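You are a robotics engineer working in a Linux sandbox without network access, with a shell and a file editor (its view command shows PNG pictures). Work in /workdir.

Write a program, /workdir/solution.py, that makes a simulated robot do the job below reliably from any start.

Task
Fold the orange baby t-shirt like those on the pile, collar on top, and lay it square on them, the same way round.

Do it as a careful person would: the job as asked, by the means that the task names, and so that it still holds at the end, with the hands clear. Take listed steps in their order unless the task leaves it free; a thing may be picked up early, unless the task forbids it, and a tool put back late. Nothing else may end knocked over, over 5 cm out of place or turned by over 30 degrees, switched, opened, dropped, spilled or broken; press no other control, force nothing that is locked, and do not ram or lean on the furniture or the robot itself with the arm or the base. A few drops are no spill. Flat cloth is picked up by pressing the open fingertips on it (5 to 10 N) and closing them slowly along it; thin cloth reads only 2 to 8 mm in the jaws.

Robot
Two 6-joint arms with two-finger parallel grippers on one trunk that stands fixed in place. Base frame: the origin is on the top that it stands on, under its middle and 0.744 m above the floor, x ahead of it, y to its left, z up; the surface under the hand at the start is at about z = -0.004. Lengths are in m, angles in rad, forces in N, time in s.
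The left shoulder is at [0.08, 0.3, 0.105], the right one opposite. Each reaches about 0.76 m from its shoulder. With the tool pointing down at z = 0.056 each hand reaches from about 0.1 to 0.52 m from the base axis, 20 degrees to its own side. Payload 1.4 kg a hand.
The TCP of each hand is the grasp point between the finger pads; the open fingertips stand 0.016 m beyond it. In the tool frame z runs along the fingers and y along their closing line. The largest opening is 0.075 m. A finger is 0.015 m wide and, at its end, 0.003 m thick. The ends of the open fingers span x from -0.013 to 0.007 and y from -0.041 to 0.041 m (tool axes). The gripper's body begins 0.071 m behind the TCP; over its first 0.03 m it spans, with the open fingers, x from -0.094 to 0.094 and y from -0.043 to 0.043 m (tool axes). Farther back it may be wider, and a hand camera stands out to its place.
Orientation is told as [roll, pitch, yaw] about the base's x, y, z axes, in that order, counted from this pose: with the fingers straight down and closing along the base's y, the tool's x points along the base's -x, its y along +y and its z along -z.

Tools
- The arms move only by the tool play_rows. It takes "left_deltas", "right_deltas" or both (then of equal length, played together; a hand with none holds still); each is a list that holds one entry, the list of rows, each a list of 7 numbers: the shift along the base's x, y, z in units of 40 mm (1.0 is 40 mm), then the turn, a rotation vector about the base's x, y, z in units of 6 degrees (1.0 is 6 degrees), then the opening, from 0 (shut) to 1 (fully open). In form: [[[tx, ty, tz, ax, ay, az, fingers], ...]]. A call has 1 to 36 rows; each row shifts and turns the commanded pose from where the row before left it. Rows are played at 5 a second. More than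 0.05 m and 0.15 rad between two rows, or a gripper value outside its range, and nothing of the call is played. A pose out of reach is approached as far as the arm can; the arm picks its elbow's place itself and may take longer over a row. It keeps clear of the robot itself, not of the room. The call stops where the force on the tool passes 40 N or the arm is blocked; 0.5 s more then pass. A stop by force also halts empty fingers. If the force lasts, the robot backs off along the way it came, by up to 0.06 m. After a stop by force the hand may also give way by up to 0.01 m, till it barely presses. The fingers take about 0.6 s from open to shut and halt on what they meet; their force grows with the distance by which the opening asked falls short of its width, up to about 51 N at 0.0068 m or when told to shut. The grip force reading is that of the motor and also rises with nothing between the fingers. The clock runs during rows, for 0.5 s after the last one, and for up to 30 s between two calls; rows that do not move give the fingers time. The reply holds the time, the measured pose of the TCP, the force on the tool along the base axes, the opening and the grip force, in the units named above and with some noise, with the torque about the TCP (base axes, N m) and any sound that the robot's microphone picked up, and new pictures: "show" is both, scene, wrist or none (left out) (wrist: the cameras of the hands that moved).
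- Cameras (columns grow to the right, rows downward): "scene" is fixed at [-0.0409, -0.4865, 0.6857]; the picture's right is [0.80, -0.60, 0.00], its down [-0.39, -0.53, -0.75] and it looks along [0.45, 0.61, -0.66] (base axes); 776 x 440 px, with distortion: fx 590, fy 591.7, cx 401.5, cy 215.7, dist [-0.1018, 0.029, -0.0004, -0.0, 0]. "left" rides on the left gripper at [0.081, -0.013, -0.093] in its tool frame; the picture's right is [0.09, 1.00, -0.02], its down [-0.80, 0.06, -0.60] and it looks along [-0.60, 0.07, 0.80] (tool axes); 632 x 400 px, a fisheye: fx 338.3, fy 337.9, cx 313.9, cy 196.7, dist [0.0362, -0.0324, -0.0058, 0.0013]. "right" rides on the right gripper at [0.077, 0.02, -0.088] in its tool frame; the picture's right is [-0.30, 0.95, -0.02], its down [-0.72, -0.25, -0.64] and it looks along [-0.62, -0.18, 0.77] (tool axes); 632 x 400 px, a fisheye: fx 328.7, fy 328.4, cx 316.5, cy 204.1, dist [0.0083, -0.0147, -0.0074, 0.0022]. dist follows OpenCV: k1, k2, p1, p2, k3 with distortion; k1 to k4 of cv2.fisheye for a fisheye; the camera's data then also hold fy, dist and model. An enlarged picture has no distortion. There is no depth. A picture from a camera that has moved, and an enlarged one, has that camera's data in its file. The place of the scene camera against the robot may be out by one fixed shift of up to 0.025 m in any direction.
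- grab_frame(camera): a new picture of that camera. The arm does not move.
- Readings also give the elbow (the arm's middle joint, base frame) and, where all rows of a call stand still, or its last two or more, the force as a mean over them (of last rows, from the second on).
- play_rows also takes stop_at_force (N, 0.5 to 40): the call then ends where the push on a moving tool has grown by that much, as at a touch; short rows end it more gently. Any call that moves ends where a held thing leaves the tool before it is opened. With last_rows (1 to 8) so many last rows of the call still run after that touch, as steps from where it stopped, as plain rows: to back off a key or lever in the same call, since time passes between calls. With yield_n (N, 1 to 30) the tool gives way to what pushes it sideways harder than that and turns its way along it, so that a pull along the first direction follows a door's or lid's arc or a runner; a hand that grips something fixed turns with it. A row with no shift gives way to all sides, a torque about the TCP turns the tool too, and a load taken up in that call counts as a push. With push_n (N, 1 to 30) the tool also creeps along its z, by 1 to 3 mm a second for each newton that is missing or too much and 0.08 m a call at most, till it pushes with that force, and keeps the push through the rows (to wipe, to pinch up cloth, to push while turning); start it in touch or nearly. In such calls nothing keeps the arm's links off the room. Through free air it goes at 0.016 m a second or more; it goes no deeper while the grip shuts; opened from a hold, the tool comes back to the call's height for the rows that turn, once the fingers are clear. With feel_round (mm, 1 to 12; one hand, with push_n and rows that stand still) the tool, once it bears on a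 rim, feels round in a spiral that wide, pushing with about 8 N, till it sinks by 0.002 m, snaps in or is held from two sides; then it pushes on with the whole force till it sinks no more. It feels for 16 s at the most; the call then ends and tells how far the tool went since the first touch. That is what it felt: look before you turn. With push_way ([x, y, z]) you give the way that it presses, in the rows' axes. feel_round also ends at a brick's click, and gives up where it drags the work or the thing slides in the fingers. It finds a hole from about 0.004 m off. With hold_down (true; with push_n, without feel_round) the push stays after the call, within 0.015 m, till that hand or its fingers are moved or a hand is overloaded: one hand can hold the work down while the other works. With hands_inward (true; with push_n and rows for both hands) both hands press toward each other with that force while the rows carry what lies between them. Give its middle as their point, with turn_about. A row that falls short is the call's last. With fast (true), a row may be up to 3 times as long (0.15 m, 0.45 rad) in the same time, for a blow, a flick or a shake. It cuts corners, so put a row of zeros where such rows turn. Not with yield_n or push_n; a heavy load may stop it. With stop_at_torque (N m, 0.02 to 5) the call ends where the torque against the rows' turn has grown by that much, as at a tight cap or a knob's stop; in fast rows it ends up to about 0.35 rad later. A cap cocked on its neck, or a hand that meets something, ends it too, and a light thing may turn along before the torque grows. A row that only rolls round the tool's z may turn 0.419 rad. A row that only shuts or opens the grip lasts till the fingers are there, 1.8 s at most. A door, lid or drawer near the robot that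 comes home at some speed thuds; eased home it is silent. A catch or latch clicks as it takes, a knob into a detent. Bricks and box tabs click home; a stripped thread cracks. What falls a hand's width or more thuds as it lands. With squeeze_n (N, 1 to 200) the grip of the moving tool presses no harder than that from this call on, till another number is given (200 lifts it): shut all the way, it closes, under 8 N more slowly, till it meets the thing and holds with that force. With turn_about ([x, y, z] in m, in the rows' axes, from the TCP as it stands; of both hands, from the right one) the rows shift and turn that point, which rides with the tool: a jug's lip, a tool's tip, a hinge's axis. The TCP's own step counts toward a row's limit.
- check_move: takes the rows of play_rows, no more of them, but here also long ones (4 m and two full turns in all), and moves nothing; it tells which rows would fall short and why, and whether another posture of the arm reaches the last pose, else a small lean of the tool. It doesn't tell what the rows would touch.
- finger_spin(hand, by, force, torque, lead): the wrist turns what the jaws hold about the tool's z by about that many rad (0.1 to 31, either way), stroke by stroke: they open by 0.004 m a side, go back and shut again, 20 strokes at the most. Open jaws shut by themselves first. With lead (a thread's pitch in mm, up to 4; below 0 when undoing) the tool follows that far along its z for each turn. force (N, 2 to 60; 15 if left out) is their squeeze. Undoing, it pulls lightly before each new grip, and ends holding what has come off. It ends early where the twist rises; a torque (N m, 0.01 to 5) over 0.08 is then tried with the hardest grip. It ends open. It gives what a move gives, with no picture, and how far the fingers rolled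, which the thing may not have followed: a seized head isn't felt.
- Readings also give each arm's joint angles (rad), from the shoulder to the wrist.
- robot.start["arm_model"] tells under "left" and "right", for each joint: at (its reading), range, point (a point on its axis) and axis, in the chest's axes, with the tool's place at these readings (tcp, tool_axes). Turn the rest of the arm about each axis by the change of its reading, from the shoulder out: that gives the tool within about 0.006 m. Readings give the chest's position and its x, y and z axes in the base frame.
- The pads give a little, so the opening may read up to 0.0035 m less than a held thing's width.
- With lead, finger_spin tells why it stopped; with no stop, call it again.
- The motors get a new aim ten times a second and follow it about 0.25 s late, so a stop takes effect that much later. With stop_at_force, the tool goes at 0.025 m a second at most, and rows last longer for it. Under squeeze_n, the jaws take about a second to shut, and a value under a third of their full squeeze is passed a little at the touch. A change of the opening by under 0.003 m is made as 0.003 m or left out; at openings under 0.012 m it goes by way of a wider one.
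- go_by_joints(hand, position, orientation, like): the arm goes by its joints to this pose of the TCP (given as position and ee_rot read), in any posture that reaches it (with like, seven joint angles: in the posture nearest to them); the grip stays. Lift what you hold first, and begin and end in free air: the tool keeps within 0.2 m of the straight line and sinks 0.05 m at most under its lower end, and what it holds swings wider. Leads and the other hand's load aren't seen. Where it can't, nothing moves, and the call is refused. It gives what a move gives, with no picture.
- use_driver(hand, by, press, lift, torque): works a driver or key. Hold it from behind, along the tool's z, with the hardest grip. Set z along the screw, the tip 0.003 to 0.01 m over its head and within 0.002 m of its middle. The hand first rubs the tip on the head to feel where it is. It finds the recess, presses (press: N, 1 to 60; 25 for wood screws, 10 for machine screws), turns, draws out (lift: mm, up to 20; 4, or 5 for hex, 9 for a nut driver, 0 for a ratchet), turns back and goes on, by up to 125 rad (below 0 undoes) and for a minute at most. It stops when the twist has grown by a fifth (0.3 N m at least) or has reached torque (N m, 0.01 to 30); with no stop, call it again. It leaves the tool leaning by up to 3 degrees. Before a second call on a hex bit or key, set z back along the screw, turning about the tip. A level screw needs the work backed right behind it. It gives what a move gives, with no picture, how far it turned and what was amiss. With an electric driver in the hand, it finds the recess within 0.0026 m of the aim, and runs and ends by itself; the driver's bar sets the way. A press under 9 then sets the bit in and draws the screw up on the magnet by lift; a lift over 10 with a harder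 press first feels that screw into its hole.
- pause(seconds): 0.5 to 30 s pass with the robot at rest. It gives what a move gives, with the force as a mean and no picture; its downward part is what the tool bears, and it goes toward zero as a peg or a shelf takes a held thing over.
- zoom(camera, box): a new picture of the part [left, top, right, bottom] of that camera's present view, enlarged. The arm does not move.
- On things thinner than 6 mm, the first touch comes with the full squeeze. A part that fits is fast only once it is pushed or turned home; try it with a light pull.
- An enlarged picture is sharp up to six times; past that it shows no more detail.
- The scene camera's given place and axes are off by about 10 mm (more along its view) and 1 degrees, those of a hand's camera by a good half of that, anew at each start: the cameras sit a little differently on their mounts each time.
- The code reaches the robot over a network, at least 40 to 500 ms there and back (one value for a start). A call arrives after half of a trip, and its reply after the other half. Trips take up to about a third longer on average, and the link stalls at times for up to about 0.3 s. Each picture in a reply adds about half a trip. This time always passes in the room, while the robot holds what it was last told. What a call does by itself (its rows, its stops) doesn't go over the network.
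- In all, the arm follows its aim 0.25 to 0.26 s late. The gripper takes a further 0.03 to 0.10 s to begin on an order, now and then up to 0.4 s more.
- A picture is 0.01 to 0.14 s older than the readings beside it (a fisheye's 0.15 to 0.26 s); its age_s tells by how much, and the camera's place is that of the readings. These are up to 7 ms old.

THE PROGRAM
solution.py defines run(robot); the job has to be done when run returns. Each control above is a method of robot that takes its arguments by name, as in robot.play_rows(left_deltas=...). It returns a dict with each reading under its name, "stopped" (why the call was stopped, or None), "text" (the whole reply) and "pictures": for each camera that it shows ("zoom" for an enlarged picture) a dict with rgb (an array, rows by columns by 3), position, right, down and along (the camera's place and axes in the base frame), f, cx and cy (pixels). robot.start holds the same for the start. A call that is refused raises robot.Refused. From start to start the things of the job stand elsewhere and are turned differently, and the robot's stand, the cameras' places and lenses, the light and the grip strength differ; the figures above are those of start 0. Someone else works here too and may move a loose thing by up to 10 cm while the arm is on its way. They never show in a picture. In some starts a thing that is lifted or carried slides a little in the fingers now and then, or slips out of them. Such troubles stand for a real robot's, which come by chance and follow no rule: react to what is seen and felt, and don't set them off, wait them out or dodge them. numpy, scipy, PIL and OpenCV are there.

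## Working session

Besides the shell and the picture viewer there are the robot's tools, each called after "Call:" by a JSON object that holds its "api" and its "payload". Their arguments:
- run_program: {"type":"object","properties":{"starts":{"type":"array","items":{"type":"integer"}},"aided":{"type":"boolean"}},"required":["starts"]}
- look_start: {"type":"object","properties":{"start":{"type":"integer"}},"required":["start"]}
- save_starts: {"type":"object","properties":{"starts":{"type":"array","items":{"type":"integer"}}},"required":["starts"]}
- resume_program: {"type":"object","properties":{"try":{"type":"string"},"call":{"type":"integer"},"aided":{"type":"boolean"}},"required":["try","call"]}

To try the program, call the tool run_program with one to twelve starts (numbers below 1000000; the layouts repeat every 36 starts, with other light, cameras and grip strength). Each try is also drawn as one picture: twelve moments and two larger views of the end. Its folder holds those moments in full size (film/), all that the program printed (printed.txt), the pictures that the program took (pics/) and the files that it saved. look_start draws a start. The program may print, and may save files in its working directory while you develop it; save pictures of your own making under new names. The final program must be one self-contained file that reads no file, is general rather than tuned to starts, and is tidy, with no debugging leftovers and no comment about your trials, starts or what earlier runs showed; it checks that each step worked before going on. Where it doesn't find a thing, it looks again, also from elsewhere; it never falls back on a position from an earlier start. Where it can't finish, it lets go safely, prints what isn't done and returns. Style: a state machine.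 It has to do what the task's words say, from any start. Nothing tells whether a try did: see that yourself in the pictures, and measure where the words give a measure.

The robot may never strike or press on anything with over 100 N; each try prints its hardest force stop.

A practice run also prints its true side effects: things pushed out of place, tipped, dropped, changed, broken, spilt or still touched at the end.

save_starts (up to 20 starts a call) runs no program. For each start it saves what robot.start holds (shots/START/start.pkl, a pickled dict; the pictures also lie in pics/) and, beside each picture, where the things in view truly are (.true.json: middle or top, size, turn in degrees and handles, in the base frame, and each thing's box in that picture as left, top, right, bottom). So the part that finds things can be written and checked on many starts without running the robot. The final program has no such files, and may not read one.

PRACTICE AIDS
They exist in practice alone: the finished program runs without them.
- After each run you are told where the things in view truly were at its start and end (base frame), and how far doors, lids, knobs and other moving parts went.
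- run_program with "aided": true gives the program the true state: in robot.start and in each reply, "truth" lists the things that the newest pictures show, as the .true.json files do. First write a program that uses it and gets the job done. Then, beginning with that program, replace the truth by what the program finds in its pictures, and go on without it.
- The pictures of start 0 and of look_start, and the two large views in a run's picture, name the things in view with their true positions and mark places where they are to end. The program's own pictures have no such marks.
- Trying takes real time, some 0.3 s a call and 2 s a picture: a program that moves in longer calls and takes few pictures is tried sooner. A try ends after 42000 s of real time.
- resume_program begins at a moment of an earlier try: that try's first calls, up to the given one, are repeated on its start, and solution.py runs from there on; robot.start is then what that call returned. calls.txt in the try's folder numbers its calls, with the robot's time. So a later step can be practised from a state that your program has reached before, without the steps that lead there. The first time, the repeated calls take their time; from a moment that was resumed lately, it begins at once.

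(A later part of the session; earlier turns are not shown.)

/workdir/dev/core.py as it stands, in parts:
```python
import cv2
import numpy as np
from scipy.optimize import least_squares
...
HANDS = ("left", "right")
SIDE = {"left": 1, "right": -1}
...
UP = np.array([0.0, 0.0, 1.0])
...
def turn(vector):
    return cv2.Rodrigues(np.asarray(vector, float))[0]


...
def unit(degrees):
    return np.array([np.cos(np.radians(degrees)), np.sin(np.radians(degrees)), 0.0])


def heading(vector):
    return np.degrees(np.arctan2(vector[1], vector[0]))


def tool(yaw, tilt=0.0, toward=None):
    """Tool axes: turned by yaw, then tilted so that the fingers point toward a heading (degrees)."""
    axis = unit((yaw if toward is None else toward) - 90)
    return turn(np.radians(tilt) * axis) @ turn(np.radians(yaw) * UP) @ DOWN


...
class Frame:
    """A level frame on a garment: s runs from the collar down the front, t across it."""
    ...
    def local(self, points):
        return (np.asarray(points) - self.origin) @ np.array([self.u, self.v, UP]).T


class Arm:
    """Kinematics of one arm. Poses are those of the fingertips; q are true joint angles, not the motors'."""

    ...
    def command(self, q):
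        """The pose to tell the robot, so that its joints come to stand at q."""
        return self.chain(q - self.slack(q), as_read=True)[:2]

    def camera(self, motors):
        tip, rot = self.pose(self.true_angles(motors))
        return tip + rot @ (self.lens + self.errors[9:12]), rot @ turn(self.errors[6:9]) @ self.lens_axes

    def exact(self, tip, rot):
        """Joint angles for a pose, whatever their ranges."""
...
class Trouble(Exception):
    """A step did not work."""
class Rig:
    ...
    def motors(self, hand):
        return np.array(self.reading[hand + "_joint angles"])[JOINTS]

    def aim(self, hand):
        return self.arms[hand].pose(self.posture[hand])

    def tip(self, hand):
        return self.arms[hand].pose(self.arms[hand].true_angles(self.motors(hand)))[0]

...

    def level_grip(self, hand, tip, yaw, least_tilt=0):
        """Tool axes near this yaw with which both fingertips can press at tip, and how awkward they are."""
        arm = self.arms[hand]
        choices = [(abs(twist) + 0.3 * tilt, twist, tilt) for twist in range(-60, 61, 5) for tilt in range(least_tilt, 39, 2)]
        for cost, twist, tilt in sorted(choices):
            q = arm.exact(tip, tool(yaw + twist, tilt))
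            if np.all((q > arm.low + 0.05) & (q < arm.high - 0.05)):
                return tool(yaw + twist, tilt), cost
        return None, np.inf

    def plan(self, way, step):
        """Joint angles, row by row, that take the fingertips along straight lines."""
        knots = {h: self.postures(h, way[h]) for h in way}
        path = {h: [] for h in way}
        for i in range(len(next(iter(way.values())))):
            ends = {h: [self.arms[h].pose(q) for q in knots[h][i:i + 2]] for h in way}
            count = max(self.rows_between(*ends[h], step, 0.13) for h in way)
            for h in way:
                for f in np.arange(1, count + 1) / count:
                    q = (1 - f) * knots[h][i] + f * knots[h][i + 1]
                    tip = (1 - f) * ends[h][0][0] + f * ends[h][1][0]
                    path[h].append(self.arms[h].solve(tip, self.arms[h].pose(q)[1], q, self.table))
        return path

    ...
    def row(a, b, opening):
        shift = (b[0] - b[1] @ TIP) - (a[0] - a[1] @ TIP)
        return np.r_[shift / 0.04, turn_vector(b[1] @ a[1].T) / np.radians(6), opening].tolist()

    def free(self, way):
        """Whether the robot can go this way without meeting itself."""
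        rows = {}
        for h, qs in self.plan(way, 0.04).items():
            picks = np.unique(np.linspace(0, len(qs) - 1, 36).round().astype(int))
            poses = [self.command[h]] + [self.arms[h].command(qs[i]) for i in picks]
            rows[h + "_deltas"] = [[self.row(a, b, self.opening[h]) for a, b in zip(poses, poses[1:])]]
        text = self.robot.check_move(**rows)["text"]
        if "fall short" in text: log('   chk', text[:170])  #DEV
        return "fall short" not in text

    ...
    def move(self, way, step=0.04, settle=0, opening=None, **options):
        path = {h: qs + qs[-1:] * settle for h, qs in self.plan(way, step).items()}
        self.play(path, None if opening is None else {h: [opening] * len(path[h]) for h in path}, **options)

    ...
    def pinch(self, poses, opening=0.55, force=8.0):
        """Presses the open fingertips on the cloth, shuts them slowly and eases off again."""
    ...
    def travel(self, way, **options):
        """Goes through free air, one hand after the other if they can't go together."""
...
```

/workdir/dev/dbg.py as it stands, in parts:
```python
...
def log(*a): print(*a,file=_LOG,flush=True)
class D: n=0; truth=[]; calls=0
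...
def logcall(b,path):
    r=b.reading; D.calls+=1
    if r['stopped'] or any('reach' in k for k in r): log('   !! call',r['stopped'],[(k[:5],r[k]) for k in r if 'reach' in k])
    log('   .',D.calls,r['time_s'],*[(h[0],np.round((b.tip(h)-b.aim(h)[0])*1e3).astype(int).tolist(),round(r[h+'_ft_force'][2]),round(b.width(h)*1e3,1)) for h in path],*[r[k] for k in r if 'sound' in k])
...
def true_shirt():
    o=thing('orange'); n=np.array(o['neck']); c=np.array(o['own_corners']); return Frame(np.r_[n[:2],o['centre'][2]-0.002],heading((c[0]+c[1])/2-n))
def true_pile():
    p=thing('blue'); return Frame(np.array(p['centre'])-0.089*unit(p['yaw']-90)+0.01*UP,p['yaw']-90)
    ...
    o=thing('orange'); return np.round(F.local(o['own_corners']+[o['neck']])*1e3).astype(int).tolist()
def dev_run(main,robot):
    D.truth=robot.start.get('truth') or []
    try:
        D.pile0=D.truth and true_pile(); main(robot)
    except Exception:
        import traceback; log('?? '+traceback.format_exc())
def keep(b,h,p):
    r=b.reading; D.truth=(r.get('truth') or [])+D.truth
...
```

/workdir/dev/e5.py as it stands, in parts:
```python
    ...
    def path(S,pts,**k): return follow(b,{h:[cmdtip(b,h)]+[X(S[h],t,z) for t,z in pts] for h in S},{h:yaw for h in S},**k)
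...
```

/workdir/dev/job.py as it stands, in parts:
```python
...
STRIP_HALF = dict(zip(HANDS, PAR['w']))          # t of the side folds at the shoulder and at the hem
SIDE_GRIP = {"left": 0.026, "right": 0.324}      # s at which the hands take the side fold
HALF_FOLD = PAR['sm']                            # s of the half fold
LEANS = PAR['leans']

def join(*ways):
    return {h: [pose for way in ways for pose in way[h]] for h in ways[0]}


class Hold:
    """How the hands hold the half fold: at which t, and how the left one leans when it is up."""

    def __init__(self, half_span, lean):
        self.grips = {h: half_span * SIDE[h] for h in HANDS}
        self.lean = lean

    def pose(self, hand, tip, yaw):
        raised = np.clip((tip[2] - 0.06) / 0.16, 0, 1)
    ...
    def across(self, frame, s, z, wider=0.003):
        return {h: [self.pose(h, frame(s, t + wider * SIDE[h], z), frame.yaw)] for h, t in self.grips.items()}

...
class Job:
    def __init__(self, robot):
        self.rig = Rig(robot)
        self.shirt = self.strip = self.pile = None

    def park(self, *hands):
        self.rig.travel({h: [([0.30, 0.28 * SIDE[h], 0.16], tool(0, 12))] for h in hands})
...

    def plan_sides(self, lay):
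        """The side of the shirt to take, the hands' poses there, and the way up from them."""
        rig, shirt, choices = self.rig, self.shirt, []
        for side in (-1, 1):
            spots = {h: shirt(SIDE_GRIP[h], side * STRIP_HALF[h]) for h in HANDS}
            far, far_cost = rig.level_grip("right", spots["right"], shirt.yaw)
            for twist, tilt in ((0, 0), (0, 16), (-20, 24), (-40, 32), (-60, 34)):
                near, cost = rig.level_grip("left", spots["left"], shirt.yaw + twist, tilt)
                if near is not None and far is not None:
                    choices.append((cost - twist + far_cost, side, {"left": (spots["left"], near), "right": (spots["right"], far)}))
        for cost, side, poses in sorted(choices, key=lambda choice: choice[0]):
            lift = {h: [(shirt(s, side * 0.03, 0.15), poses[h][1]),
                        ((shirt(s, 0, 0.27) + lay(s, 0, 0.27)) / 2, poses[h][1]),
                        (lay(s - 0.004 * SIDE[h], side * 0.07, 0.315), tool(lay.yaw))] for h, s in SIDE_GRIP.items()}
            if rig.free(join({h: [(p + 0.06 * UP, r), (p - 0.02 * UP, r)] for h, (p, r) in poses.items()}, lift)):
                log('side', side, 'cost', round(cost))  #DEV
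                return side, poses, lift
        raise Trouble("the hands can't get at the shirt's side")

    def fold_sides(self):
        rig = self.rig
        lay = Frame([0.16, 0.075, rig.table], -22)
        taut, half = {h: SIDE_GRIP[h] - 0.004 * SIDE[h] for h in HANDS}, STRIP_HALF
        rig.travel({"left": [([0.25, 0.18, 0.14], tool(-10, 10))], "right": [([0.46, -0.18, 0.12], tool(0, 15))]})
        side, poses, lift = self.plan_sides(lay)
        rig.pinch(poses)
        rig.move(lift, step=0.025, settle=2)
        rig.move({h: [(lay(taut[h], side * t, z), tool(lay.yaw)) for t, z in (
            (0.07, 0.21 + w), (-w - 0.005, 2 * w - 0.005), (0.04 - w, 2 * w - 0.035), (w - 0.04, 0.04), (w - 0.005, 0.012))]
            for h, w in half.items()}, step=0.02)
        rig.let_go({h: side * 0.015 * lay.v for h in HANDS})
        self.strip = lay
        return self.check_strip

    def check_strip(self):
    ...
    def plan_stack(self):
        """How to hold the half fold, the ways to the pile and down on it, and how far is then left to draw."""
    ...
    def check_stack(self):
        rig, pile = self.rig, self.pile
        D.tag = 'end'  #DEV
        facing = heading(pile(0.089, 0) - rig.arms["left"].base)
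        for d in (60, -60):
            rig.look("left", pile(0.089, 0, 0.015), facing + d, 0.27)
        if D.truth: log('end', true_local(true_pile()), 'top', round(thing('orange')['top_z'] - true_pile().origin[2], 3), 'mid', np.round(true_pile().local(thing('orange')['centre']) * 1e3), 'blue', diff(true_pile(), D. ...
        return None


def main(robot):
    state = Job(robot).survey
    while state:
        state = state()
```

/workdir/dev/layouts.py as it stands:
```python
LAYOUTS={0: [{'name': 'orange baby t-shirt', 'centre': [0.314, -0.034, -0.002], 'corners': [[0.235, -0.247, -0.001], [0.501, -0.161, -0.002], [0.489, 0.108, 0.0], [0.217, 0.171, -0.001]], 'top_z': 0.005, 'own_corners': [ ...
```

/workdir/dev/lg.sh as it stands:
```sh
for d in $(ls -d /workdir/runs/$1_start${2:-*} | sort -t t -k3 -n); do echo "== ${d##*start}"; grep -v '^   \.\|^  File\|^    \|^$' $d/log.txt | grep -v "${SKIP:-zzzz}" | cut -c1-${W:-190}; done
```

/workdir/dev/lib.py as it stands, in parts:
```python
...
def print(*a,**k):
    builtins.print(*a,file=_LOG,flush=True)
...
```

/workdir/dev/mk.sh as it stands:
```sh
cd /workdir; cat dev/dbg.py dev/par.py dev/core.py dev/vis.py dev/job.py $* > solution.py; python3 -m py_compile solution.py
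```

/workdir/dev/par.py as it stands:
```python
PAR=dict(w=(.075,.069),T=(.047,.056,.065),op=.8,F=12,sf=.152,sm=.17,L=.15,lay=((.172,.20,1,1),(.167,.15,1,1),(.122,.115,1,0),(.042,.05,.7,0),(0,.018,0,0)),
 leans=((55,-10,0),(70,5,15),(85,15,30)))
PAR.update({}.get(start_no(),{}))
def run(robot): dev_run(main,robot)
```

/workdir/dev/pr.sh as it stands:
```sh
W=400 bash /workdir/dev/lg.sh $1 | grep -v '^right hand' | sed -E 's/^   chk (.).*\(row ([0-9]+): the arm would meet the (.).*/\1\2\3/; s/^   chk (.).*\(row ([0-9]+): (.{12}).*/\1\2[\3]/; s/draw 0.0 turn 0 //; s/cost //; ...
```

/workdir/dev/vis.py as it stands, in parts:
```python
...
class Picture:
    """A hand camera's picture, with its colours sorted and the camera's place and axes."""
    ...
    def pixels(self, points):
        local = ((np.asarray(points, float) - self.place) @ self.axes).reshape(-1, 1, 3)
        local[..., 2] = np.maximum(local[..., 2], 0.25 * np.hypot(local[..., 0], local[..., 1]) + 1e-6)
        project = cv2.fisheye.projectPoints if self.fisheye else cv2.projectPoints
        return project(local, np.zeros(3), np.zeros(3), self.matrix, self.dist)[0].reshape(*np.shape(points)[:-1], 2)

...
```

View /workdir/dev/m.png

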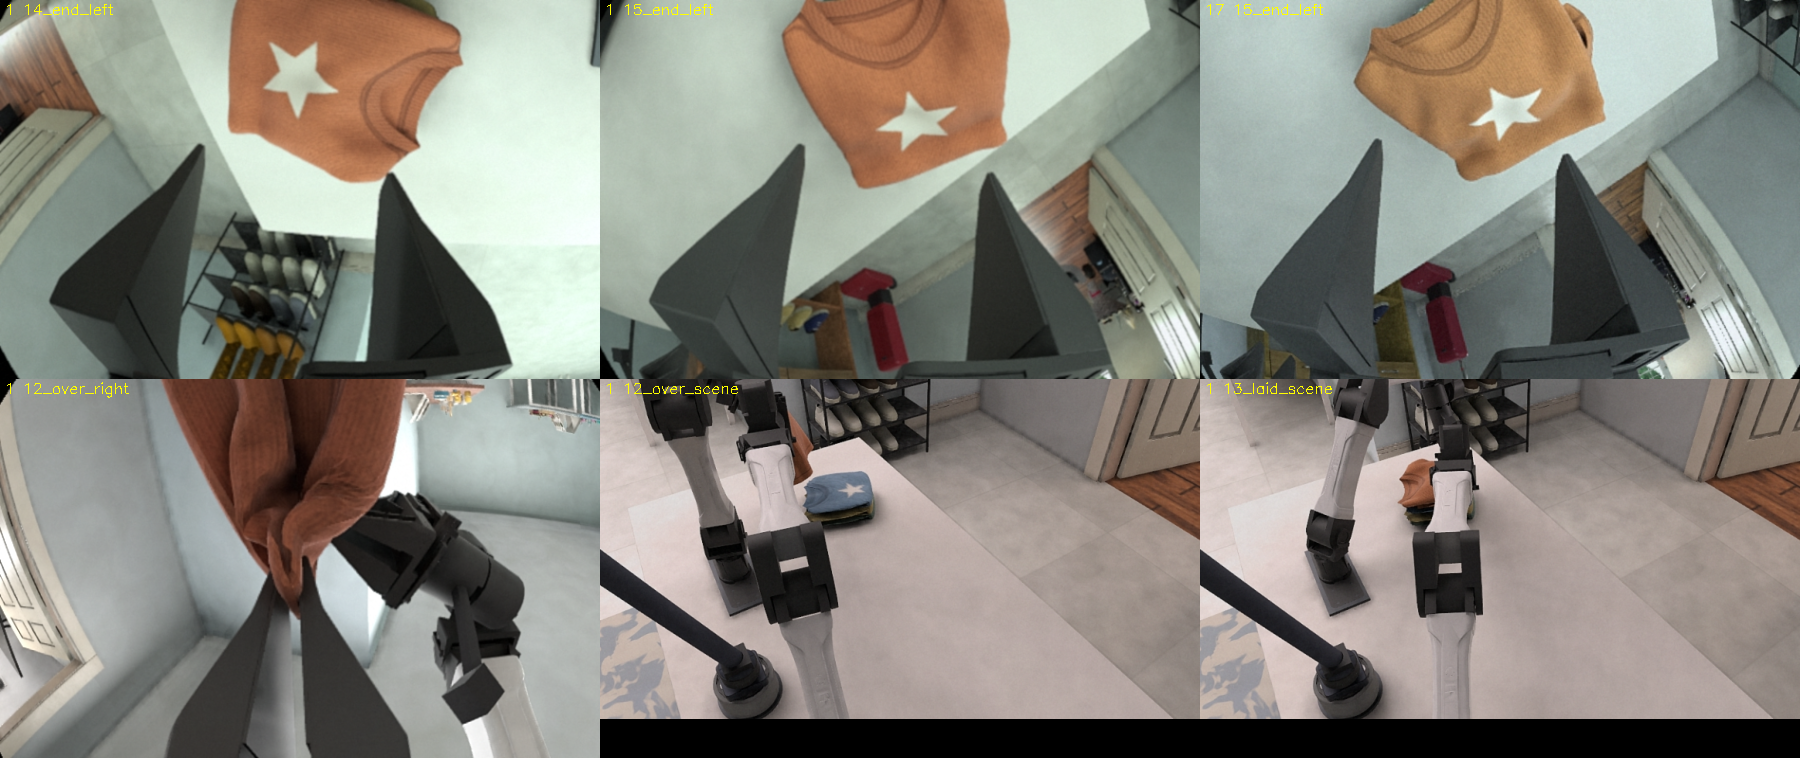

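View /workdir/runs/024_start1/film.png

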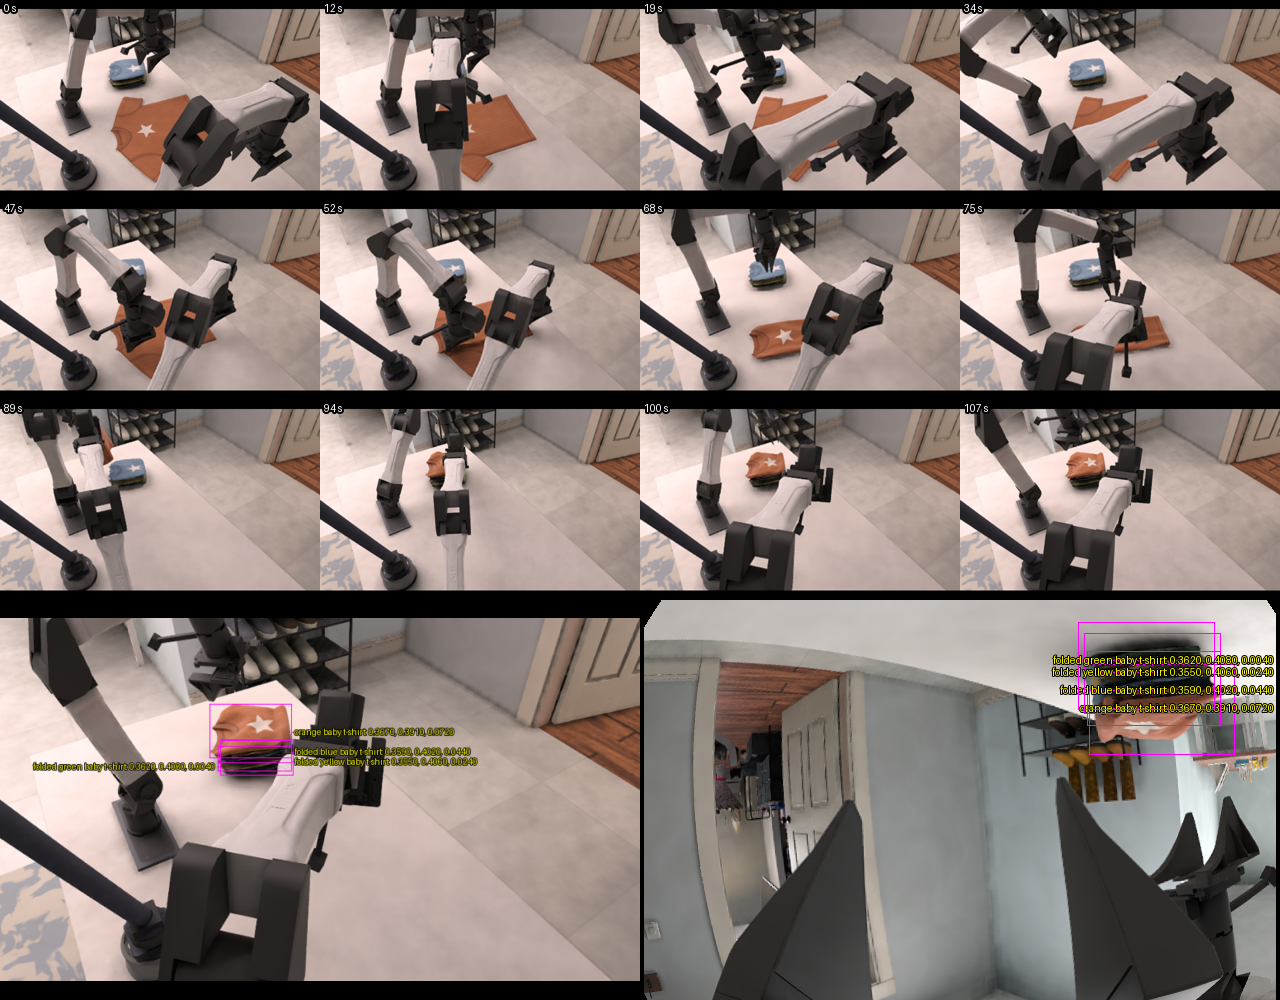

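```bash
cd /workdir && cat runs/024_start1/calls.txt | cut -c1-100 | sed -n '1,6p;40,70p'; grep '^   \.' runs/024_start1/log.txt | tail -16
```

```text
1 0.1 s check_move
2 2.8 s play_rows
3 3.1 s check_move
4 5.7 s play_rows
5 6.0 s check_move
6 9.3 s play_rows
40 73.0 s check_move
41 74.6 s play_rows
42 75.1 s check_move
43 76.6 s play_rows
44 78.4 s play_rows
45 80.7 s play_rows
46 81.8 s play_rows
47 89.4 s play_rows
48 89.5 s grab_frame
49 89.8 s grab_frame
50 93.8 s play_rows
51 94.0 s grab_frame
52 95.8 s play_rows
53 97.7 s play_rows
54 97.8 s check_move
55 99.9 s play_rows
56 100.1 s check_move
57 101.9 s play_rows
58 102.3 s check_move
59 106.8 s play_rows
   . 20 64.2 ('l', [-1, 2, 1], 0, 15.1) ('r', [-6, 3, -10], 0, 15.1)
   . 21 65.6 ('l', [2, -3, -7], -2, 15.1) ('r', [0, 6, -15], 0, 15.1)
   . 22 68.5 ('l', [0, -2, -1], -1, 15.1)
   . 23 72.6 ('r', [3, 4, -2], 2, 75.0)
   . 24 74.6 ('l', [0, 11, 3], 1, 15.1) ('r', [-4, -10, -7], 2, 75.0)
   . 25 76.6 ('l', [3, 5, 4], 1, 60.5) ('r', [-1, -1, 5], 1, 59.9)
   . 26 78.4 ('l', [11, -14, 28], 8, 60.5) ('r', [21, 25, 27], 10, 59.9)
   . 27 80.7 ('l', [13, -23, 37], 12, 6.7) ('r', [33, 38, 38], 13, 7.0)
   . 28 81.8 ('l', [0, 3, -6], 1, 6.4) ('r', [-2, -1, -6], 0, 6.7)
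   . 29 89.4 ('l', [-3, -12, -3], -1, 6.2) ('r', [4, -3, -1], -1, 6.7)
   . 30 93.8 ('l', [-7, -8, 8], 0, 6.2) ('r', [-4, 0, 12], 0, 6.7)
   . 31 95.8 ('l', [-5, -4, 7], -1, 22.1) ('r', [-3, 1, 11], 1, 22.7)
   . 32 97.7 ('l', [-1, -2, -14], -1, 22.1) ('r', [-1, 2, -25], -2, 22.7)
   . 33 99.9 ('r', [8, 4, 10], 1, 74.8)
   . 34 101.9 ('l', [4, -1, 4], 2, 75.0)
   . 35 106.8 ('l', [2, -2, -1], 2, 75.0)
```

```bash
cd /workdir && cat >> dev/dbg.py <<'EOF'
def _pack(o):
    if isinstance(o,dict): return {k:_pack(v) for k,v in o.items() if k not in ('pictures','robot')}
    if isinstance(o,(list,tuple)): return type(o)(_pack(v) for v in o)
    if type(o).__name__ in globals() and hasattr(o,'__dict__'): return {'__c':type(o).__name__,**_pack(o.__dict__)}
    return None if callable(o) else o
def _unpack(o):
    if isinstance(o,dict):
        d={k:_unpack(v) for k,v in o.items()}
        if '__c' not in d: return d
        c=globals()[d.pop('__c')]; x=c.__new__(c); x.__dict__.update(d); return x
    return type(o)(_unpack(v) for v in o) if isinstance(o,(list,tuple)) else o
class Proxy:
    def __init__(s,r): s.r=r; s.start=r.start; s.Refused=r.Refused; D.k=0
    def __getattr__(s,n):
        def f(**k):
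            D.k+=1; out=getattr(s.r,n)(**k); D.truth=((out.get('truth') or [])+D.truth)[:40]; return out
        return f
def save_state():
    if getattr(D,'job',None): D.states[D.k]=(_pack(D.job),D.truth[:12],_pack(D.pile0))
D.states={}
def load_state(robot,run,call):
    j,D.truth,p=pickle.load(open(f'/workdir/runs/{run}/states.pkl','rb'))[call]; D.pile0=_unpack(p); j=_unpack(j); j.rig.robot=robot; D.job=j; D.k=call; return j
def dev_run(main,robot):
    D.truth=robot.start.get('truth') or []
    try:
        try: D.pile0=D.truth and true_pile()
        except IndexError: D.pile0=None
        main(Proxy(robot))
    except Exception:
        import traceback; log('?? '+traceback.format_exc())
    pickle.dump(D.states,open('states.pkl','wb'))
EOF
python3 - <<'EOF'
import re
s=open('/workdir/dev/dbg.py').read()
s=s.replace("""def dev_run(main,robot):
    D.truth=robot.start.get('truth') or []
    try:
        D.pile0=D.truth and true_pile(); main(robot)
    except Exception:
        import traceback; log('?? '+traceback.format_exc())
""","")
s=s.replace("r=b.reading; D.calls+=1","r=b.reading; D.calls=D.k; save_state()")
open('/workdir/dev/dbg.py','w').write(s)
s=open('/workdir/dev/job.py').read()
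s=s.replace("        self.shirt = self.strip = self.pile = None\n","        self.shirt = self.strip = self.pile = None\n        D.job = self  #DEV\n")
open('/workdir/dev/job.py','w').write(s)
EOF
```

```text
(no output)
```

```bash
cd /workdir && for s in 0 1 3 4 7 10 14 17 23; do echo -n "$s "; grep '^hang' runs/024_start$s/log.txt; done; cat dev/e10.py | cut -c1-260; grep -v '^   \.' runs/020_start6/log.txt | cut -c1-200
```

```text
0 hang [[16, -17, -145], [6, 76, -130], [0, 30, -120], [-16, 38, -83], [-10, 1, -142]]
1 hang [[21, -17, -136], [32, 63, -132], [25, 18, -120], [1, 28, -77], [-2, -12, -137]]
3 hang [[21, -49, -150], [28, 75, -121], [23, 20, -119], [7, 52, -64], [7, -11, -139]]
4 hang [[25, 11, -115], [37, 73, -125], [-14, -17, -97], [13, 27, -113], [-13, 20, -150]]
7 hang [[27, -23, -156], [34, 54, -115], [24, -1, -98], [-8, 39, -86], [1, -1, -145]]
10 hang [[22, -1, -140], [30, 71, -121], [22, 17, -111], [4, 53, -83], [-6, 17, -147]]
14 hang [[25, 2, -131], [51, 95, -118], [13, 20, -126], [27, 27, -115], [-3, 15, -151]]
17 hang [[33, -16, -127], [35, 98, -132], [31, 25, -102], [-8, 18, -100], [6, -5, -138]]
23 hang [[37, -4, -124], [22, 87, -125], [7, -4, -126], [26, 11, -100], [-11, -28, -134]]
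def hold(G,h,s,t,z):
    p=G(s,t,z); f=np.clip((p[2]-0.08)/0.18,0,1)
    if h=='right': return p,tool(G.yaw+90,32+28*f)
    return p,turn(np.radians(-55*f)*G.v)@tool(G.yaw+90,25-10*f,G.yaw-90)
def way(G,pts,T): return {h:[hold(G,h,s,T*SIDE[h],z) for s,z in pts] for h in HANDS}
VAR={6:(.072,.045,.8,12),42:(.072,.045,.55,14),78:(.072,.058,1,9),28:(.072,.05,.8,9),29:(.072,.05,.8,12),19:(.072,.05,.7,12)}
def main(robot):
    b=Rig(robot); w0,T,op,force=VAR[start_no()]; log(w0,T,op,force)
    F=true_shirt(); P=true_pile(); b.table=F.origin[2]
    Y=zfold(b,F,Frame([0.16,0.075,b.table],-22),w0+0.003,w0-0.003)
    b.move({'left':[(Y(0.1,0.1,0.13),tool(Y.yaw+40))],'right':[(Y(0.17,-0.07,0.14),tool(Y.yaw+90,0))]},opening=1)
    snap(b,'strip',('right',)); X=neck_frame(b,Y); log('strip',true_local(X))
    b.move(way(X,[(0.172,0.09)],T+0.03))
    while not b.free(way(X,[(0.172,0.03),(0.172,-0.02)],T)) and T<.08: T+=.005
    log('T',T); b.pinch({h:w[0] for h,w in way(X,[(0.172,0)],T).items()},op,force); T+=0.004; sf=0.178-op*0.02
    lay=[(-0.01,0.20),(0.015,0.16),(0.06,0.12),(sf-0.04,0.06),(sf,0.02)]
    d=unit(np.clip(P.yaw+42,45,90)); off=0
    while 1:
        Q=Frame(P.origin-off*d,P.yaw); sh=b.shortfall('right',way(Q,lay,T)['right'])
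        if sh<0.003: break
        off+=sh
    log('offset',off)
    up=way(X,[(0.16,0.09),(0.14,0.18),(0.14,0.255)],T)
    for f in(0.25,0.5,0.75,1):
        M=Frame(X(0.14,0,Q.origin[2]-b.table)*(1-f)+Q(lay[0][0],0)*f,X.yaw*(1-f)+Q.yaw*f)
        for h,w in way(M,[(0,0.205)],T).items(): up[h]+=w
    if not b.free({h:up[h]+way(Q,lay,T)[h] for h in HANDS}): raise Trouble('carry')
    b.move(up,step=0.025,settle=2); snap(b,'over',('scene','right')); log('hang',true_local(Q))
    err={h:np.clip(b.aim[h][0]-b.tip(h),-0.02,0.02)*[0,0,0.5] for h in HANDS}
    b.move({h:[(p+err[h],R) for p,R in w] for h,w in way(Q,lay,T).items()},step=0.02); snap(b,'laid')
    hs=['right'] if off>0.008 else HANDS
    b.let_go({h:-0.02*b.aim[h][1][:,2] for h in hs},0.3)
    b.move({'right':[([0.35,0.0,0.16],tool(50,50))]},opening=1)
    if off>0.008:
        snap(b,'one',('right',)); b.move({'left':way(P,[(sf,0.022)],T)['left']},step=0.012); snap(b,'dragged',('right',))
        b.let_go({'left':P.u*0.01},0.3)
    end_view(b,P,'end')
0.072 0.045 0.8 12
side 1 lean 0
shut left w=0.003 off=[ 2. -2.  3.] right w=0.0026 off=[-1. -1. 12.]
strip [[334, -27, 1], [328, 24, 1], [55, -45, 11], [87, 9, 1], [0, 0, 1]]
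T 0.045
shut left w=0.0067 off=[0. 4. 4.] right w=0.0052 off=[ 2.  0. 10.]
offset 0
hang [[19, -25, 52], [16, 29, 68], [-11, -13, 71], [23, 2, 79], [-20, 7, 43]]
end [[71, -36, 6], [82, 45, 5], [47, -13, 1], [88, -2, 2], [18, -8, 1]] blue moved [0. 0. 0.] 1.0
```

```bash
cd /workdir && python3 - <<'EOF'
import numpy as np
exec(open('dev/layouts.py').read()); exec(open('dev/core.py').read())
for k,T in LAYOUTS.items():
    o,p=T[0],T[1]; n=np.array(o['neck']); c=np.array(o['own_corners']); a=heading((c[0]+c[1])/2-n)
    P=Frame(np.array(p['centre'])-0.089*unit(p['yaw']-90),p['yaw']-90)
    j=P.local([.06,.3,0]); r=np.linalg.norm((P(.152,-.05)-[.06,-.3,0])[:2])
    print(f"{k:2d} n=({n[0]:.2f},{n[1]:+.2f}) {a:+3.0f} | P=({P.origin[0]:.2f},{P.origin[1]:.2f}) {P.yaw:+3.0f} J1 at s={j[0]:+.2f} t={j[1]:+.2f} r={r:.2f}",end='\n')
EOF
grep '^hang' runs/022*/log.txt
```

```text
 0 n=(0.15,-0.04)  +2 | P=(0.24,0.32) +18 J1 at s=-0.18 t=+0.04 r=0.71
 1 n=(0.16,+0.08) -11 | P=(0.28,0.44) -23 J1 at s=-0.15 t=-0.21 r=0.72
 2 n=(0.15,+0.09)  +2 | P=(0.33,0.53) +17 J1 at s=-0.33 t=-0.14 r=0.93
 3 n=(0.12,+0.10) +14 | P=(0.20,0.50) -11 J1 at s=-0.10 t=-0.22 r=0.77
 4 n=(0.19,+0.00)  -2 | P=(0.31,0.40) +15 J1 at s=-0.27 t=-0.03 r=0.80
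 5 n=(0.16,+0.02)  +0 | P=(0.17,0.36) +32 J1 at s=-0.13 t=+0.01 r=0.75
 6 n=(0.19,+0.04)  -6 | P=(0.31,0.41) -12 J1 at s=-0.22 t=-0.16 r=0.74
 7 n=(0.12,-0.05)  +2 | P=(0.24,0.27) +38 J1 at s=-0.13 t=+0.13 r=0.71
 8 n=(0.21,+0.16) -10 | P=(0.38,0.44)  -2 J1 at s=-0.32 t=-0.15 r=0.83
 9 n=(0.20,+0.14)  -9 | P=(0.25,0.43) +32 J1 at s=-0.23 t=-0.01 r=0.84
10 n=(0.16,+0.09)  -0 | P=(0.41,0.47) -42 J1 at s=-0.14 t=-0.36 r=0.76
11 n=(0.21,+0.11)  -1 | P=(0.26,0.61) -39 J1 at s=+0.04 t=-0.37 r=0.83
12 n=(0.13,-0.09)  +2 | P=(0.19,0.35) -26 J1 at s=-0.09 t=-0.10 r=0.59
13 n=(0.09,+0.06)  +2 | P=(0.27,0.33) +21 J1 at s=-0.21 t=+0.05 r=0.74
14 n=(0.09,+0.11) -11 | P=(0.18,0.45)  -9 J1 at s=-0.09 t=-0.16 r=0.72
15 n=(0.18,-0.06) +27 | P=(0.18,0.42) -29 J1 at s=-0.05 t=-0.16 r=0.64
16 n=(0.09,+0.08) -20 | P=(0.19,0.44) -40 J1 at s=-0.01 t=-0.19 r=0.64
17 n=(0.19,+0.09)  -2 | P=(0.29,0.44)  -7 J1 at s=-0.21 t=-0.17 r=0.77
18 n=(0.11,+0.08)  -9 | P=(0.13,0.54) -33 J1 at s=+0.07 t=-0.24 r=0.74
19 n=(0.14,+0.09)  +5 | P=(0.27,0.56) -20 J1 at s=-0.11 t=-0.31 r=0.83
20 n=(0.16,-0.08)  +8 | P=(0.20,0.32) +29 J1 at s=-0.14 t=+0.05 r=0.72
21 n=(0.14,+0.06) -20 | P=(0.16,0.37) +18 J1 at s=-0.12 t=-0.04 r=0.72
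22 n=(0.10,-0.07) +15 | P=(0.15,0.34) -13 J1 at s=-0.08 t=-0.06 r=0.61
23 n=(0.10,+0.09)  -9 | P=(0.21,0.40)  -4 J1 at s=-0.15 t=-0.11 r=0.71
24 n=(0.11,+0.13) -26 | P=(0.53,0.37) -74 J1 at s=-0.06 t=-0.48 r=0.69
25 n=(0.16,+0.07) -18 | P=(0.28,0.42)  +0 J1 at s=-0.22 t=-0.12 r=0.76
26 n=(0.15,-0.02) +18 | P=(0.16,0.48)  -8 J1 at s=-0.08 t=-0.19 r=0.75
27 n=(0.21,+0.07) +16 | P=(0.24,0.42) +12 J1 at s=-0.21 t=-0.08 r=0.78
28 n=(0.11,-0.04) +13 | P=(0.33,0.36) +35 J1 at s=-0.26 t=+0.11 r=0.82
29 n=(0.20,+0.12)  +0 | P=(0.36,0.45) +26 J1 at s=-0.34 t=-0.01 r=0.90
30 n=(0.13,+0.08)  +0 | P=(0.22,0.48) +26 J1 at s=-0.23 t=-0.09 r=0.87
31 n=(0.12,+0.15)  +2 | P=(0.20,0.58) -18 J1 at s=-0.05 t=-0.32 r=0.84
32 n=(0.14,+0.03)  -6 | P=(0.25,0.31)  -8 J1 at s=-0.19 t=-0.03 r=0.63
33 n=(0.23,+0.08) +10 | P=(0.31,0.48) -17 J1 at s=-0.18 t=-0.24 r=0.78
34 n=(0.17,-0.03)  +6 | P=(0.24,0.32) +20 J1 at s=-0.17 t=+0.04 r=0.71
35 n=(0.10,+0.02)  -6 | P=(0.21,0.40)  +5 J1 at s=-0.16 t=-0.08 r=0.73
runs/022_start29/log.txt:hang [[10, -43, -129], [29, 43, -132], [23, -10, -98], [6, 10, -104], [7, -1, -149]]
```

```bash
cd /workdir && python3 - <<'EOF'
s=open('dev/core.py').read()
a=s.index("    def level_grip("); b=s.index("    def plan(self")
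s=s[:a]+'''    def level_grips(self, hand, tip, yaw):
        """Tool axes near this yaw with which both fingertips can press at tip, the handiest first."""
        arm = self.arms[hand]
        choices = [(abs(twist) + 0.4 * abs(tilt), twist, tilt) for twist in range(-48, 49, 12) for tilt in range(-36, 37, 9)]
        for cost, twist, tilt in sorted(choices):
            q = arm.exact(tip, tool(yaw + twist, tilt))
            if np.all((q > arm.low + 0.05) & (q < arm.high - 0.05)):
                yield tool(yaw + twist, tilt), cost

'''+s[b:]
s=s.replace('''    def plan(self, way, step):''','''    def plan(self, way, step, angle=0.13):''').replace("step, 0.13) for h in way)","step, angle) for h in way)")
a=s.index("        rows = {}\n        for h, qs in self.plan(way, 0.04)"); b=s.index("        text = self.robot.check_move")
s=s[:a]+'''        rows, step = {}, 0.04
        while len(next(iter((path := self.plan(way, step, 4 * step)).values()))) > 36:
            step *= 0.1 + len(next(iter(path.values()))) / 36
        for h, qs in path.items():
            poses = [self.command[h]] + [self.arms[h].command(q) for q in qs]
            rows[h + "_deltas"] = [[self.row(a, b, self.opening[h]) for a, b in zip(poses, poses[1:])]]
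'''+s[b:]
open('dev/core.py','w').write(s)

s=open('dev/job.py').read()
s=s.replace('''SIDE_GRIP = {"left": 0.026, "right": 0.324}      # s at which the hands take the side fold''','''SIDE_GRIP = {"left": (0.026, PAR['g'][0]), "right": (0.324, PAR['g'][1])}      # s and t at which the hands take the side fold
LAY = (0.16, 0.075, -22)                         # where the strip is laid: x and y of its neck, and its heading''')
s=s.replace('''def join(*ways):
    return {h: [pose for way in ways for pose in way[h]] for h in ways[0]}
''','''def join(*ways):
    """One way after the other; a hand that is left out of a later one waits."""
    whole = {h: [] for h in ways[0]}
    for way in ways:
        for h, poses in whole.items():
            poses += way.get(h) or poses[-1:] * len(next(iter(way.values())))
    return whole
''')
a=s.index("    def plan_sides("); b=s.index("        rig.move(lift, step")
s=s[:a]+'''    def plan_sides(self, lay):
        """The side of the shirt to take, the hands' poses there, the left one's lean, and the way up."""
        rig, shirt = self.rig, self.shirt
        for limit, side in itertools.product((13, 30, 70), PAR['sides']):
            spots = {h: shirt(s, side * t) for h, (s, t) in SIDE_GRIP.items()}
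            far, cost = next(rig.level_grips("right", spots["right"], shirt.yaw), (None, np.inf))
            if cost > limit + 15:
                continue
            for near, cost in rig.level_grips("left", spots["left"], shirt.yaw):
                if cost > limit or rig.free({"left": pinch_room(spots["left"], near)}):
                    break
            for lean in (0, 25, 45) if cost <= limit else ():
                aside = turn(np.radians(lean) * unit(165)) @ near
                lift = {h: [(shirt(s, side * 0.03, 0.15), rot), ((shirt(s, 0, 0.27) + lay(s, 0, 0.27)) / 2, rot),
                            (lay(s - 0.004 * SIDE[h], side * 0.07, 0.315), tool(lay.yaw))]
                        for (h, (s, _)), rot in zip(SIDE_GRIP.items(), (aside, far))}
                closer = {h: [(p + 0.012 * SIDE[h] * unit(-45), r) for p, r in lift[h]] for h in HANDS}
                if rig.free(join({"left": [(spots["left"] + 0.05 * UP, near)], "right": [rig.aim("right")]},
                                 {"left": [(spots["left"] + 0.015 * unit(-45), aside)]},
                                 {"right": pinch_room(spots["right"], far)}, closer)):
                    log('side', side, 'cost', round(cost), 'lean', lean)  #DEV
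                    return side, {"left": (spots["left"], near), "right": (spots["right"], far)}, aside, lift
        raise Trouble("the hands can't get at the shirt's side")

    def fold_sides(self):
        rig = self.rig
        lay = Frame([*LAY[:2], rig.table], LAY[2])
        taut, half = {h: SIDE_GRIP[h][0] - 0.004 * SIDE[h] for h in HANDS}, STRIP_HALF
        rig.travel({"left": [([0.25, 0.18, 0.14], tool(-10, 10))], "right": [([0.42, -0.34, 0.10], tool(0, 10))]})
        side, poses, aside, lift = self.plan_sides(lay)
        rig.pinch({"left": poses["left"]})
        rig.move({"left": [(rig.aim("left")[0] + 0.004 * UP, aside)]})
        rig.pinch({"right": poses["right"]})
'''+s[b:]
s=s.replace('''class Hold:''','''def pinch_room(tip, rot):
    """Poses that span the room which a hand needs to pinch at tip."""
    return [(tip + 0.05 * UP, rot), (tip - 0.012 * unit(heading(tip)), rot), (tip - 0.03 * UP - 0.02 * unit(heading(tip)), rot), (tip, rot)]


class Hold:''')
open('dev/job.py','w').write(s)
s=open('dev/core.py').read()
s=s.replace("import cv2\n","import itertools\n\nimport cv2\n",1)
open('dev/core.py','w').write(s)
s=open('dev/par.py').read()
s=s.replace("PAR=dict(","PAR=dict(g=(.078,.060),sides=(-1,1),")
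open('dev/par.py','w').write(s)
EOF
cat > dev/probe.py <<'EOF'
def main(robot):
    j=Job(robot); b=j.rig; lay=Frame([0.16,0.075,b.table],-22); j.strip=lay
    for what in (0,):
        b.travel(Hold(0.08, LEANS[0]).across(lay, HALF_FOLD, 0.08) if what else {"left": [([0.25, 0.18, 0.14], tool(-10, 10))], "right": [([0.42, -0.34, 0.10], tool(0, 10))]})
        for k in range(36):
            D.truth=LAYOUTS[k]; j.shirt=true_shirt(); j.pile=true_pile(); log('@',k)
            try: j.plan_stack() if what else j.plan_sides(lay)
            except Trouble: log('FAIL')
EOF
bash dev/mk.sh dev/layouts.py dev/probe.py
```

```text
(no output)
```

Call:
{"api": "run_program", "payload": {"starts": [32], "aided": true}}

```text
start 32: the program ran to its end; ended at 57 s after 183 calls; force stops 0; side effects: none; picture: runs/025_start32/film.png
truly, at the start (base frame, m): orange baby t-shirt middle [0.296, 0.015, -0.006], its own corners (two of the hem, then the upper outer ends) [[0.462, -0.139, -0.006], [0.491, 0.128, -0.003], [0.232, 0.232, -0.005], [0.185, -0.183, -0.005]], the middle of its top edge [0.136, 0.033, -0.006], 100% lying open; folded blue baby t-shirt middle [0.339, 0.296, 0.042], turned 82.0 degrees
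truly, at the end (base frame, m): orange baby t-shirt middle [0.296, 0.015, -0.006], its own corners (two of the hem, then the upper outer ends) [[0.462, -0.139, -0.006], [0.491, 0.128, -0.003], [0.232, 0.232, -0.005], [0.185, -0.183, -0.005]], the middle of its top edge [0.136, 0.033, -0.006], 100% lying open; folded blue baby t-shirt middle [0.339, 0.296, 0.042], turned 82.0 degrees
```

```bash
cd /workdir && bash dev/pr.sh 025
```

```text
== 32 | 0 l22o right  side -1 0 lean 25 | 1 side -1 0 lean 0 | 2 r22o side -1 0 lean 25 | 3 l24o righ r16o r18o l24o righ r16o r18o l24o righ r16o r18o FAIL | 4 r17o side -1 0 lean 25 | 5 r17o side -1 0 lean 25 | 6 side -1 0 lean 0 | 7 l23o right  side -1 0 lean 25 | 8 l23o right ha side -1 0 lean 25 | 9 side -1 0 lean 0 | 10 side -1 0 lean 0 | 11 l24o righ r22o side -1 0 lean 45 | 12 r17o l26o side -1 0 lean 45 | 13 l25o side -1 0 lean 25 | 14 l7r l9r l6r side -1 7 lean 0 | 15 l25o right  l26o r17o l22o l25o r17o l25o right  l26o r17o l22o l25o r17o l25o right  l26o r17o l22o l25o r17o FAIL | 16 l7r l9r l7r l10r l7r side -1 11 lean 0 | 17 l25o side -1 0 lean 25 | 18 l9r side -1 4 lean 0 | 19 l26o side -1 0 lean 25 | 20 l23o side -1 0 lean 25 | 21 l10r side -1 4 lean 0 | 22 l24o l23o side -1 0 lean 45 | 23 l8r l9r l6r side -1 7 lean 0 | 24 l9r side -1 4 lean 0 | 25 side -1 0 lean 0 | 26 r14o r16o r17o l23o l24o righ r18o r14o r16o r17o l23o l24o righ r18o r14o r16o r17o l23o l24o righ r18o FAIL | 27 l22o l23o r19o l22o l23o r19o l22o l23o r19o FAIL | 28 l23o side -1 0 lean 25 | 29 l24o righ r22o side -1 0 lean 45 | 30 side -1 0 lean 0 | 31 side -1 0 lean 0 | 32 l24o side -1 0 lean 25 | 33 r14o l23o r22o r14o l23o r22o r14o l23o r22o FAIL | 34 l23o side -1 0 lean 25 | 35 side -1 0 lean 0 
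```

```bash
cd /workdir && python3 - <<'EOF'
s=open('dev/core.py').read()
s=s.replace('''        return (np.asarray(points) - self.origin) @ np.array([self.u, self.v, UP]).T
''','''        return (np.asarray(points) - self.origin) @ np.array([self.u, self.v, UP]).T

    def toward(self, other, share):
        return Frame(self.origin + share * (other.origin - self.origin), self.yaw + share * (other.yaw - self.yaw))
''')
open('dev/core.py','w').write(s)
s=open('dev/job.py').read()
a=s.index("                lift = {h: [(shirt(s, side * 0.03"); b=s.index("                closer =")
s=s[:a]+'''                lift = {h: [(shirt.toward(lay, 0.5)(s, side * 0.05, 0.11), rot), (lay(s, 0, 0.25), rot),
                            (lay(s - 0.004 * SIDE[h], side * 0.07, 0.315), tool(lay.yaw))]
                        for (h, (s, _)), rot in zip(SIDE_GRIP.items(), (aside, far))}
'''+s[b:]
s=s.replace("for lean in (0, 25, 45) if","for lean in (10, 30, 50) if")
open('dev/job.py','w').write(s)
EOF
bash dev/mk.sh dev/layouts.py dev/probe.py
```

```text
(no output)
```

Call:
{"api": "run_program", "payload": {"starts": [32], "aided": true}}

```text
start 32: the program ran to its end; ended at 46 s after 159 calls; force stops 0; side effects: none; picture: runs/026_start32/film.png
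truly, at the start (base frame, m): orange baby t-shirt middle [0.296, 0.015, -0.006], its own corners (two of the hem, then the upper outer ends) [[0.462, -0.139, -0.006], [0.491, 0.128, -0.003], [0.232, 0.232, -0.005], [0.185, -0.183, -0.005]], the middle of its top edge [0.136, 0.033, -0.006], 100% lying open; folded blue baby t-shirt middle [0.339, 0.296, 0.042], turned 82.0 degrees
truly, at the end (base frame, m): orange baby t-shirt middle [0.296, 0.015, -0.006], its own corners (two of the hem, then the upper outer ends) [[0.462, -0.139, -0.006], [0.491, 0.128, -0.003], [0.232, 0.232, -0.005], [0.185, -0.183, -0.005]], the middle of its top edge [0.136, 0.033, -0.006], 100% lying open; folded blue baby t-shirt middle [0.339, 0.296, 0.042], turned 82.0 degrees
```

```bash
cd /workdir && bash dev/pr.sh 026
```

```text
== 32 | 0 side -1 0 lean 10 | 1 side -1 0 lean 10 | 2 side -1 0 lean 10 | 3 side -1 0 lean 10 | 4 r21o side -1 0 lean 30 | 5 r21o side -1 0 lean 30 | 6 side -1 0 lean 10 | 7 r18o side -1 0 lean 30 | 8 r19o side -1 0 lean 30 | 9 side -1 0 lean 10 | 10 side -1 0 lean 10 | 11 r20o r23o side -1 0 lean 50 | 12 l23o side -1 0 lean 30 | 13 side -1 0 lean 10 | 14 l7r l9r l6r r24o l25o right ha r21o side 1 0 lean 10 | 15 r13o r15o r17o side 1 0 lean 10 | 16 l7r l9r l7r l10r l7r l23o l23o l26o side 1 0 lean 10 | 17 side -1 0 lean 10 | 18 l9r side -1 4 lean 10 | 19 side -1 0 lean 10 | 20 r18o side -1 0 lean 30 | 21 l10r side -1 4 lean 10 | 22 l22o side -1 0 lean 30 | 23 l8r l9r l6r r24o r19o l24o side 1 0 lean 10 | 24 l9r side -1 4 lean 10 | 25 side -1 0 lean 10 | 26 r15o r15o r17o r20o r20o r18o r15o r15o r17o r20o r20o r18o r15o r15o r17o r20o r20o r18o FAIL | 27 l22o right ha r20o r19o l22o right ha r20o r19o l22o right ha r20o r19o FAIL | 28 r18o side -1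 0 lean 30 | 29 r20o r23o side -1 0 lean 50 | 30 side -1 0 lean 10 | 31 side -1 0 lean 10 | 32 side -1 0 lean 10 | 33 r20o r20o r22o r20o r20o r22o r20o r20o r22o FAIL | 34 r18o side -1 0 lean 30 | 35 side -1 0 lean 10 
```

```bash
cd /workdir && python3 - <<'EOF'
s=open('dev/job.py').read()
s=s.replace("zip(SIDE_GRIP.items(), (aside, far))}","zip(SIDE_GRIP.items(), (aside, tool(lay.yaw, -10)))}")
s=s.replace("for lean in (10, 30, 50) if","for lean in (20, 35, 50) if").replace("unit(165)) @ near","unit(heading(rig.arms['left'].base - spots['left']) + 80)) @ near")
open('dev/job.py','w').write(s)
EOF
bash dev/mk.sh dev/layouts.py dev/probe.py
```

```text
(no output)
```

Call:
{"api": "run_program", "payload": {"starts": [32], "aided": true}}

```text
start 32: the program ran to its end; ended at 26 s after 96 calls; force stops 0; side effects: none; picture: runs/027_start32/film.png
truly, at the start (base frame, m): orange baby t-shirt middle [0.296, 0.015, -0.006], its own corners (two of the hem, then the upper outer ends) [[0.462, -0.139, -0.006], [0.491, 0.128, -0.003], [0.232, 0.232, -0.005], [0.185, -0.183, -0.005]], the middle of its top edge [0.136, 0.033, -0.006], 100% lying open; folded blue baby t-shirt middle [0.339, 0.296, 0.042], turned 82.0 degrees
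truly, at the end (base frame, m): orange baby t-shirt middle [0.296, 0.015, -0.006], its own corners (two of the hem, then the upper outer ends) [[0.462, -0.139, -0.006], [0.491, 0.128, -0.003], [0.232, 0.232, -0.005], [0.185, -0.183, -0.005]], the middle of its top edge [0.136, 0.033, -0.006], 100% lying open; folded blue baby t-shirt middle [0.339, 0.296, 0.042], turned 82.0 degrees
```

```bash
cd /workdir && bash dev/pr.sh 027 | sed 's/side -1 0 lean 20/./g'
```

```text
== 32 | 0 . | 1 . | 2 . | 3 . | 4 . | 5 . | 6 . | 7 . | 8 . | 9 . | 10 . | 11 . | 12 r21o side -1 0 lean 35 | 13 . | 14 l7r l9r l6r side -1 7 lean 20 | 15 l22o side -1 0 lean 35 | 16 l7r l9r l7r l10r l7r l23o l23o right ha side -1 11 lean 50 | 17 . | 18 l9r side -1 4 lean 20 | 19 . | 20 r18o side -1 0 lean 35 | 21 l10r side -1 4 lean 20 | 22 l22o side -1 0 lean 35 | 23 l8r l9r l6r side -1 7 lean 20 | 24 l9r side -1 4 lean 20 | 25 . | 26 . | 27 r20o side -1 0 lean 35 | 28 . | 29 . | 30 . | 31 . | 32 . | 33 . | 34 r21o side -1 0 lean 35 | 35 . 
```

```bash
cd /workdir; python3 - <<'EOF'
s=open('dev/job.py').read()
s=s.replace('''        if D.truth: log('end',''','''        side_view(rig, pile)  #DEV
        if D.truth: log('end',''')
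open('dev/job.py','w').write(s)
EOF
cat >> dev/dbg.py <<'EOF'
def side_view(b,P,tag='side'):
    c=P(.089,0,.015); a=heading(c-b.arms['right'].base); a=P.yaw+90+np.clip(a-P.yaw-90,-20,20)*.5
    b.travel({'right':[(c-.2*unit(a)+.10*UP,tool(a,90))]},opening=1.0,settle=2,show='wrist')
    p=Picture(b.reading['pictures']['right'],b.arms['right'].camera(b.motors('right'))); u,v=p.pixels(c[None])[0]; w=330*.14/np.linalg.norm(c-p.place)
    box=[int(np.clip(x,0,m)) for x,m in zip((u-w,v-.5*w,u+w,v+.5*w),(632,400,632,400))]
    r=b.robot.zoom(camera='right',box=box); cv2.imwrite(f'{D.n:02d}_{tag}.png',r['pictures']['zoom']['rgb'][::-1,::-1,::-1]); D.n+=1
EOF
bash dev/mk.sh
```

```text
(no output)
```

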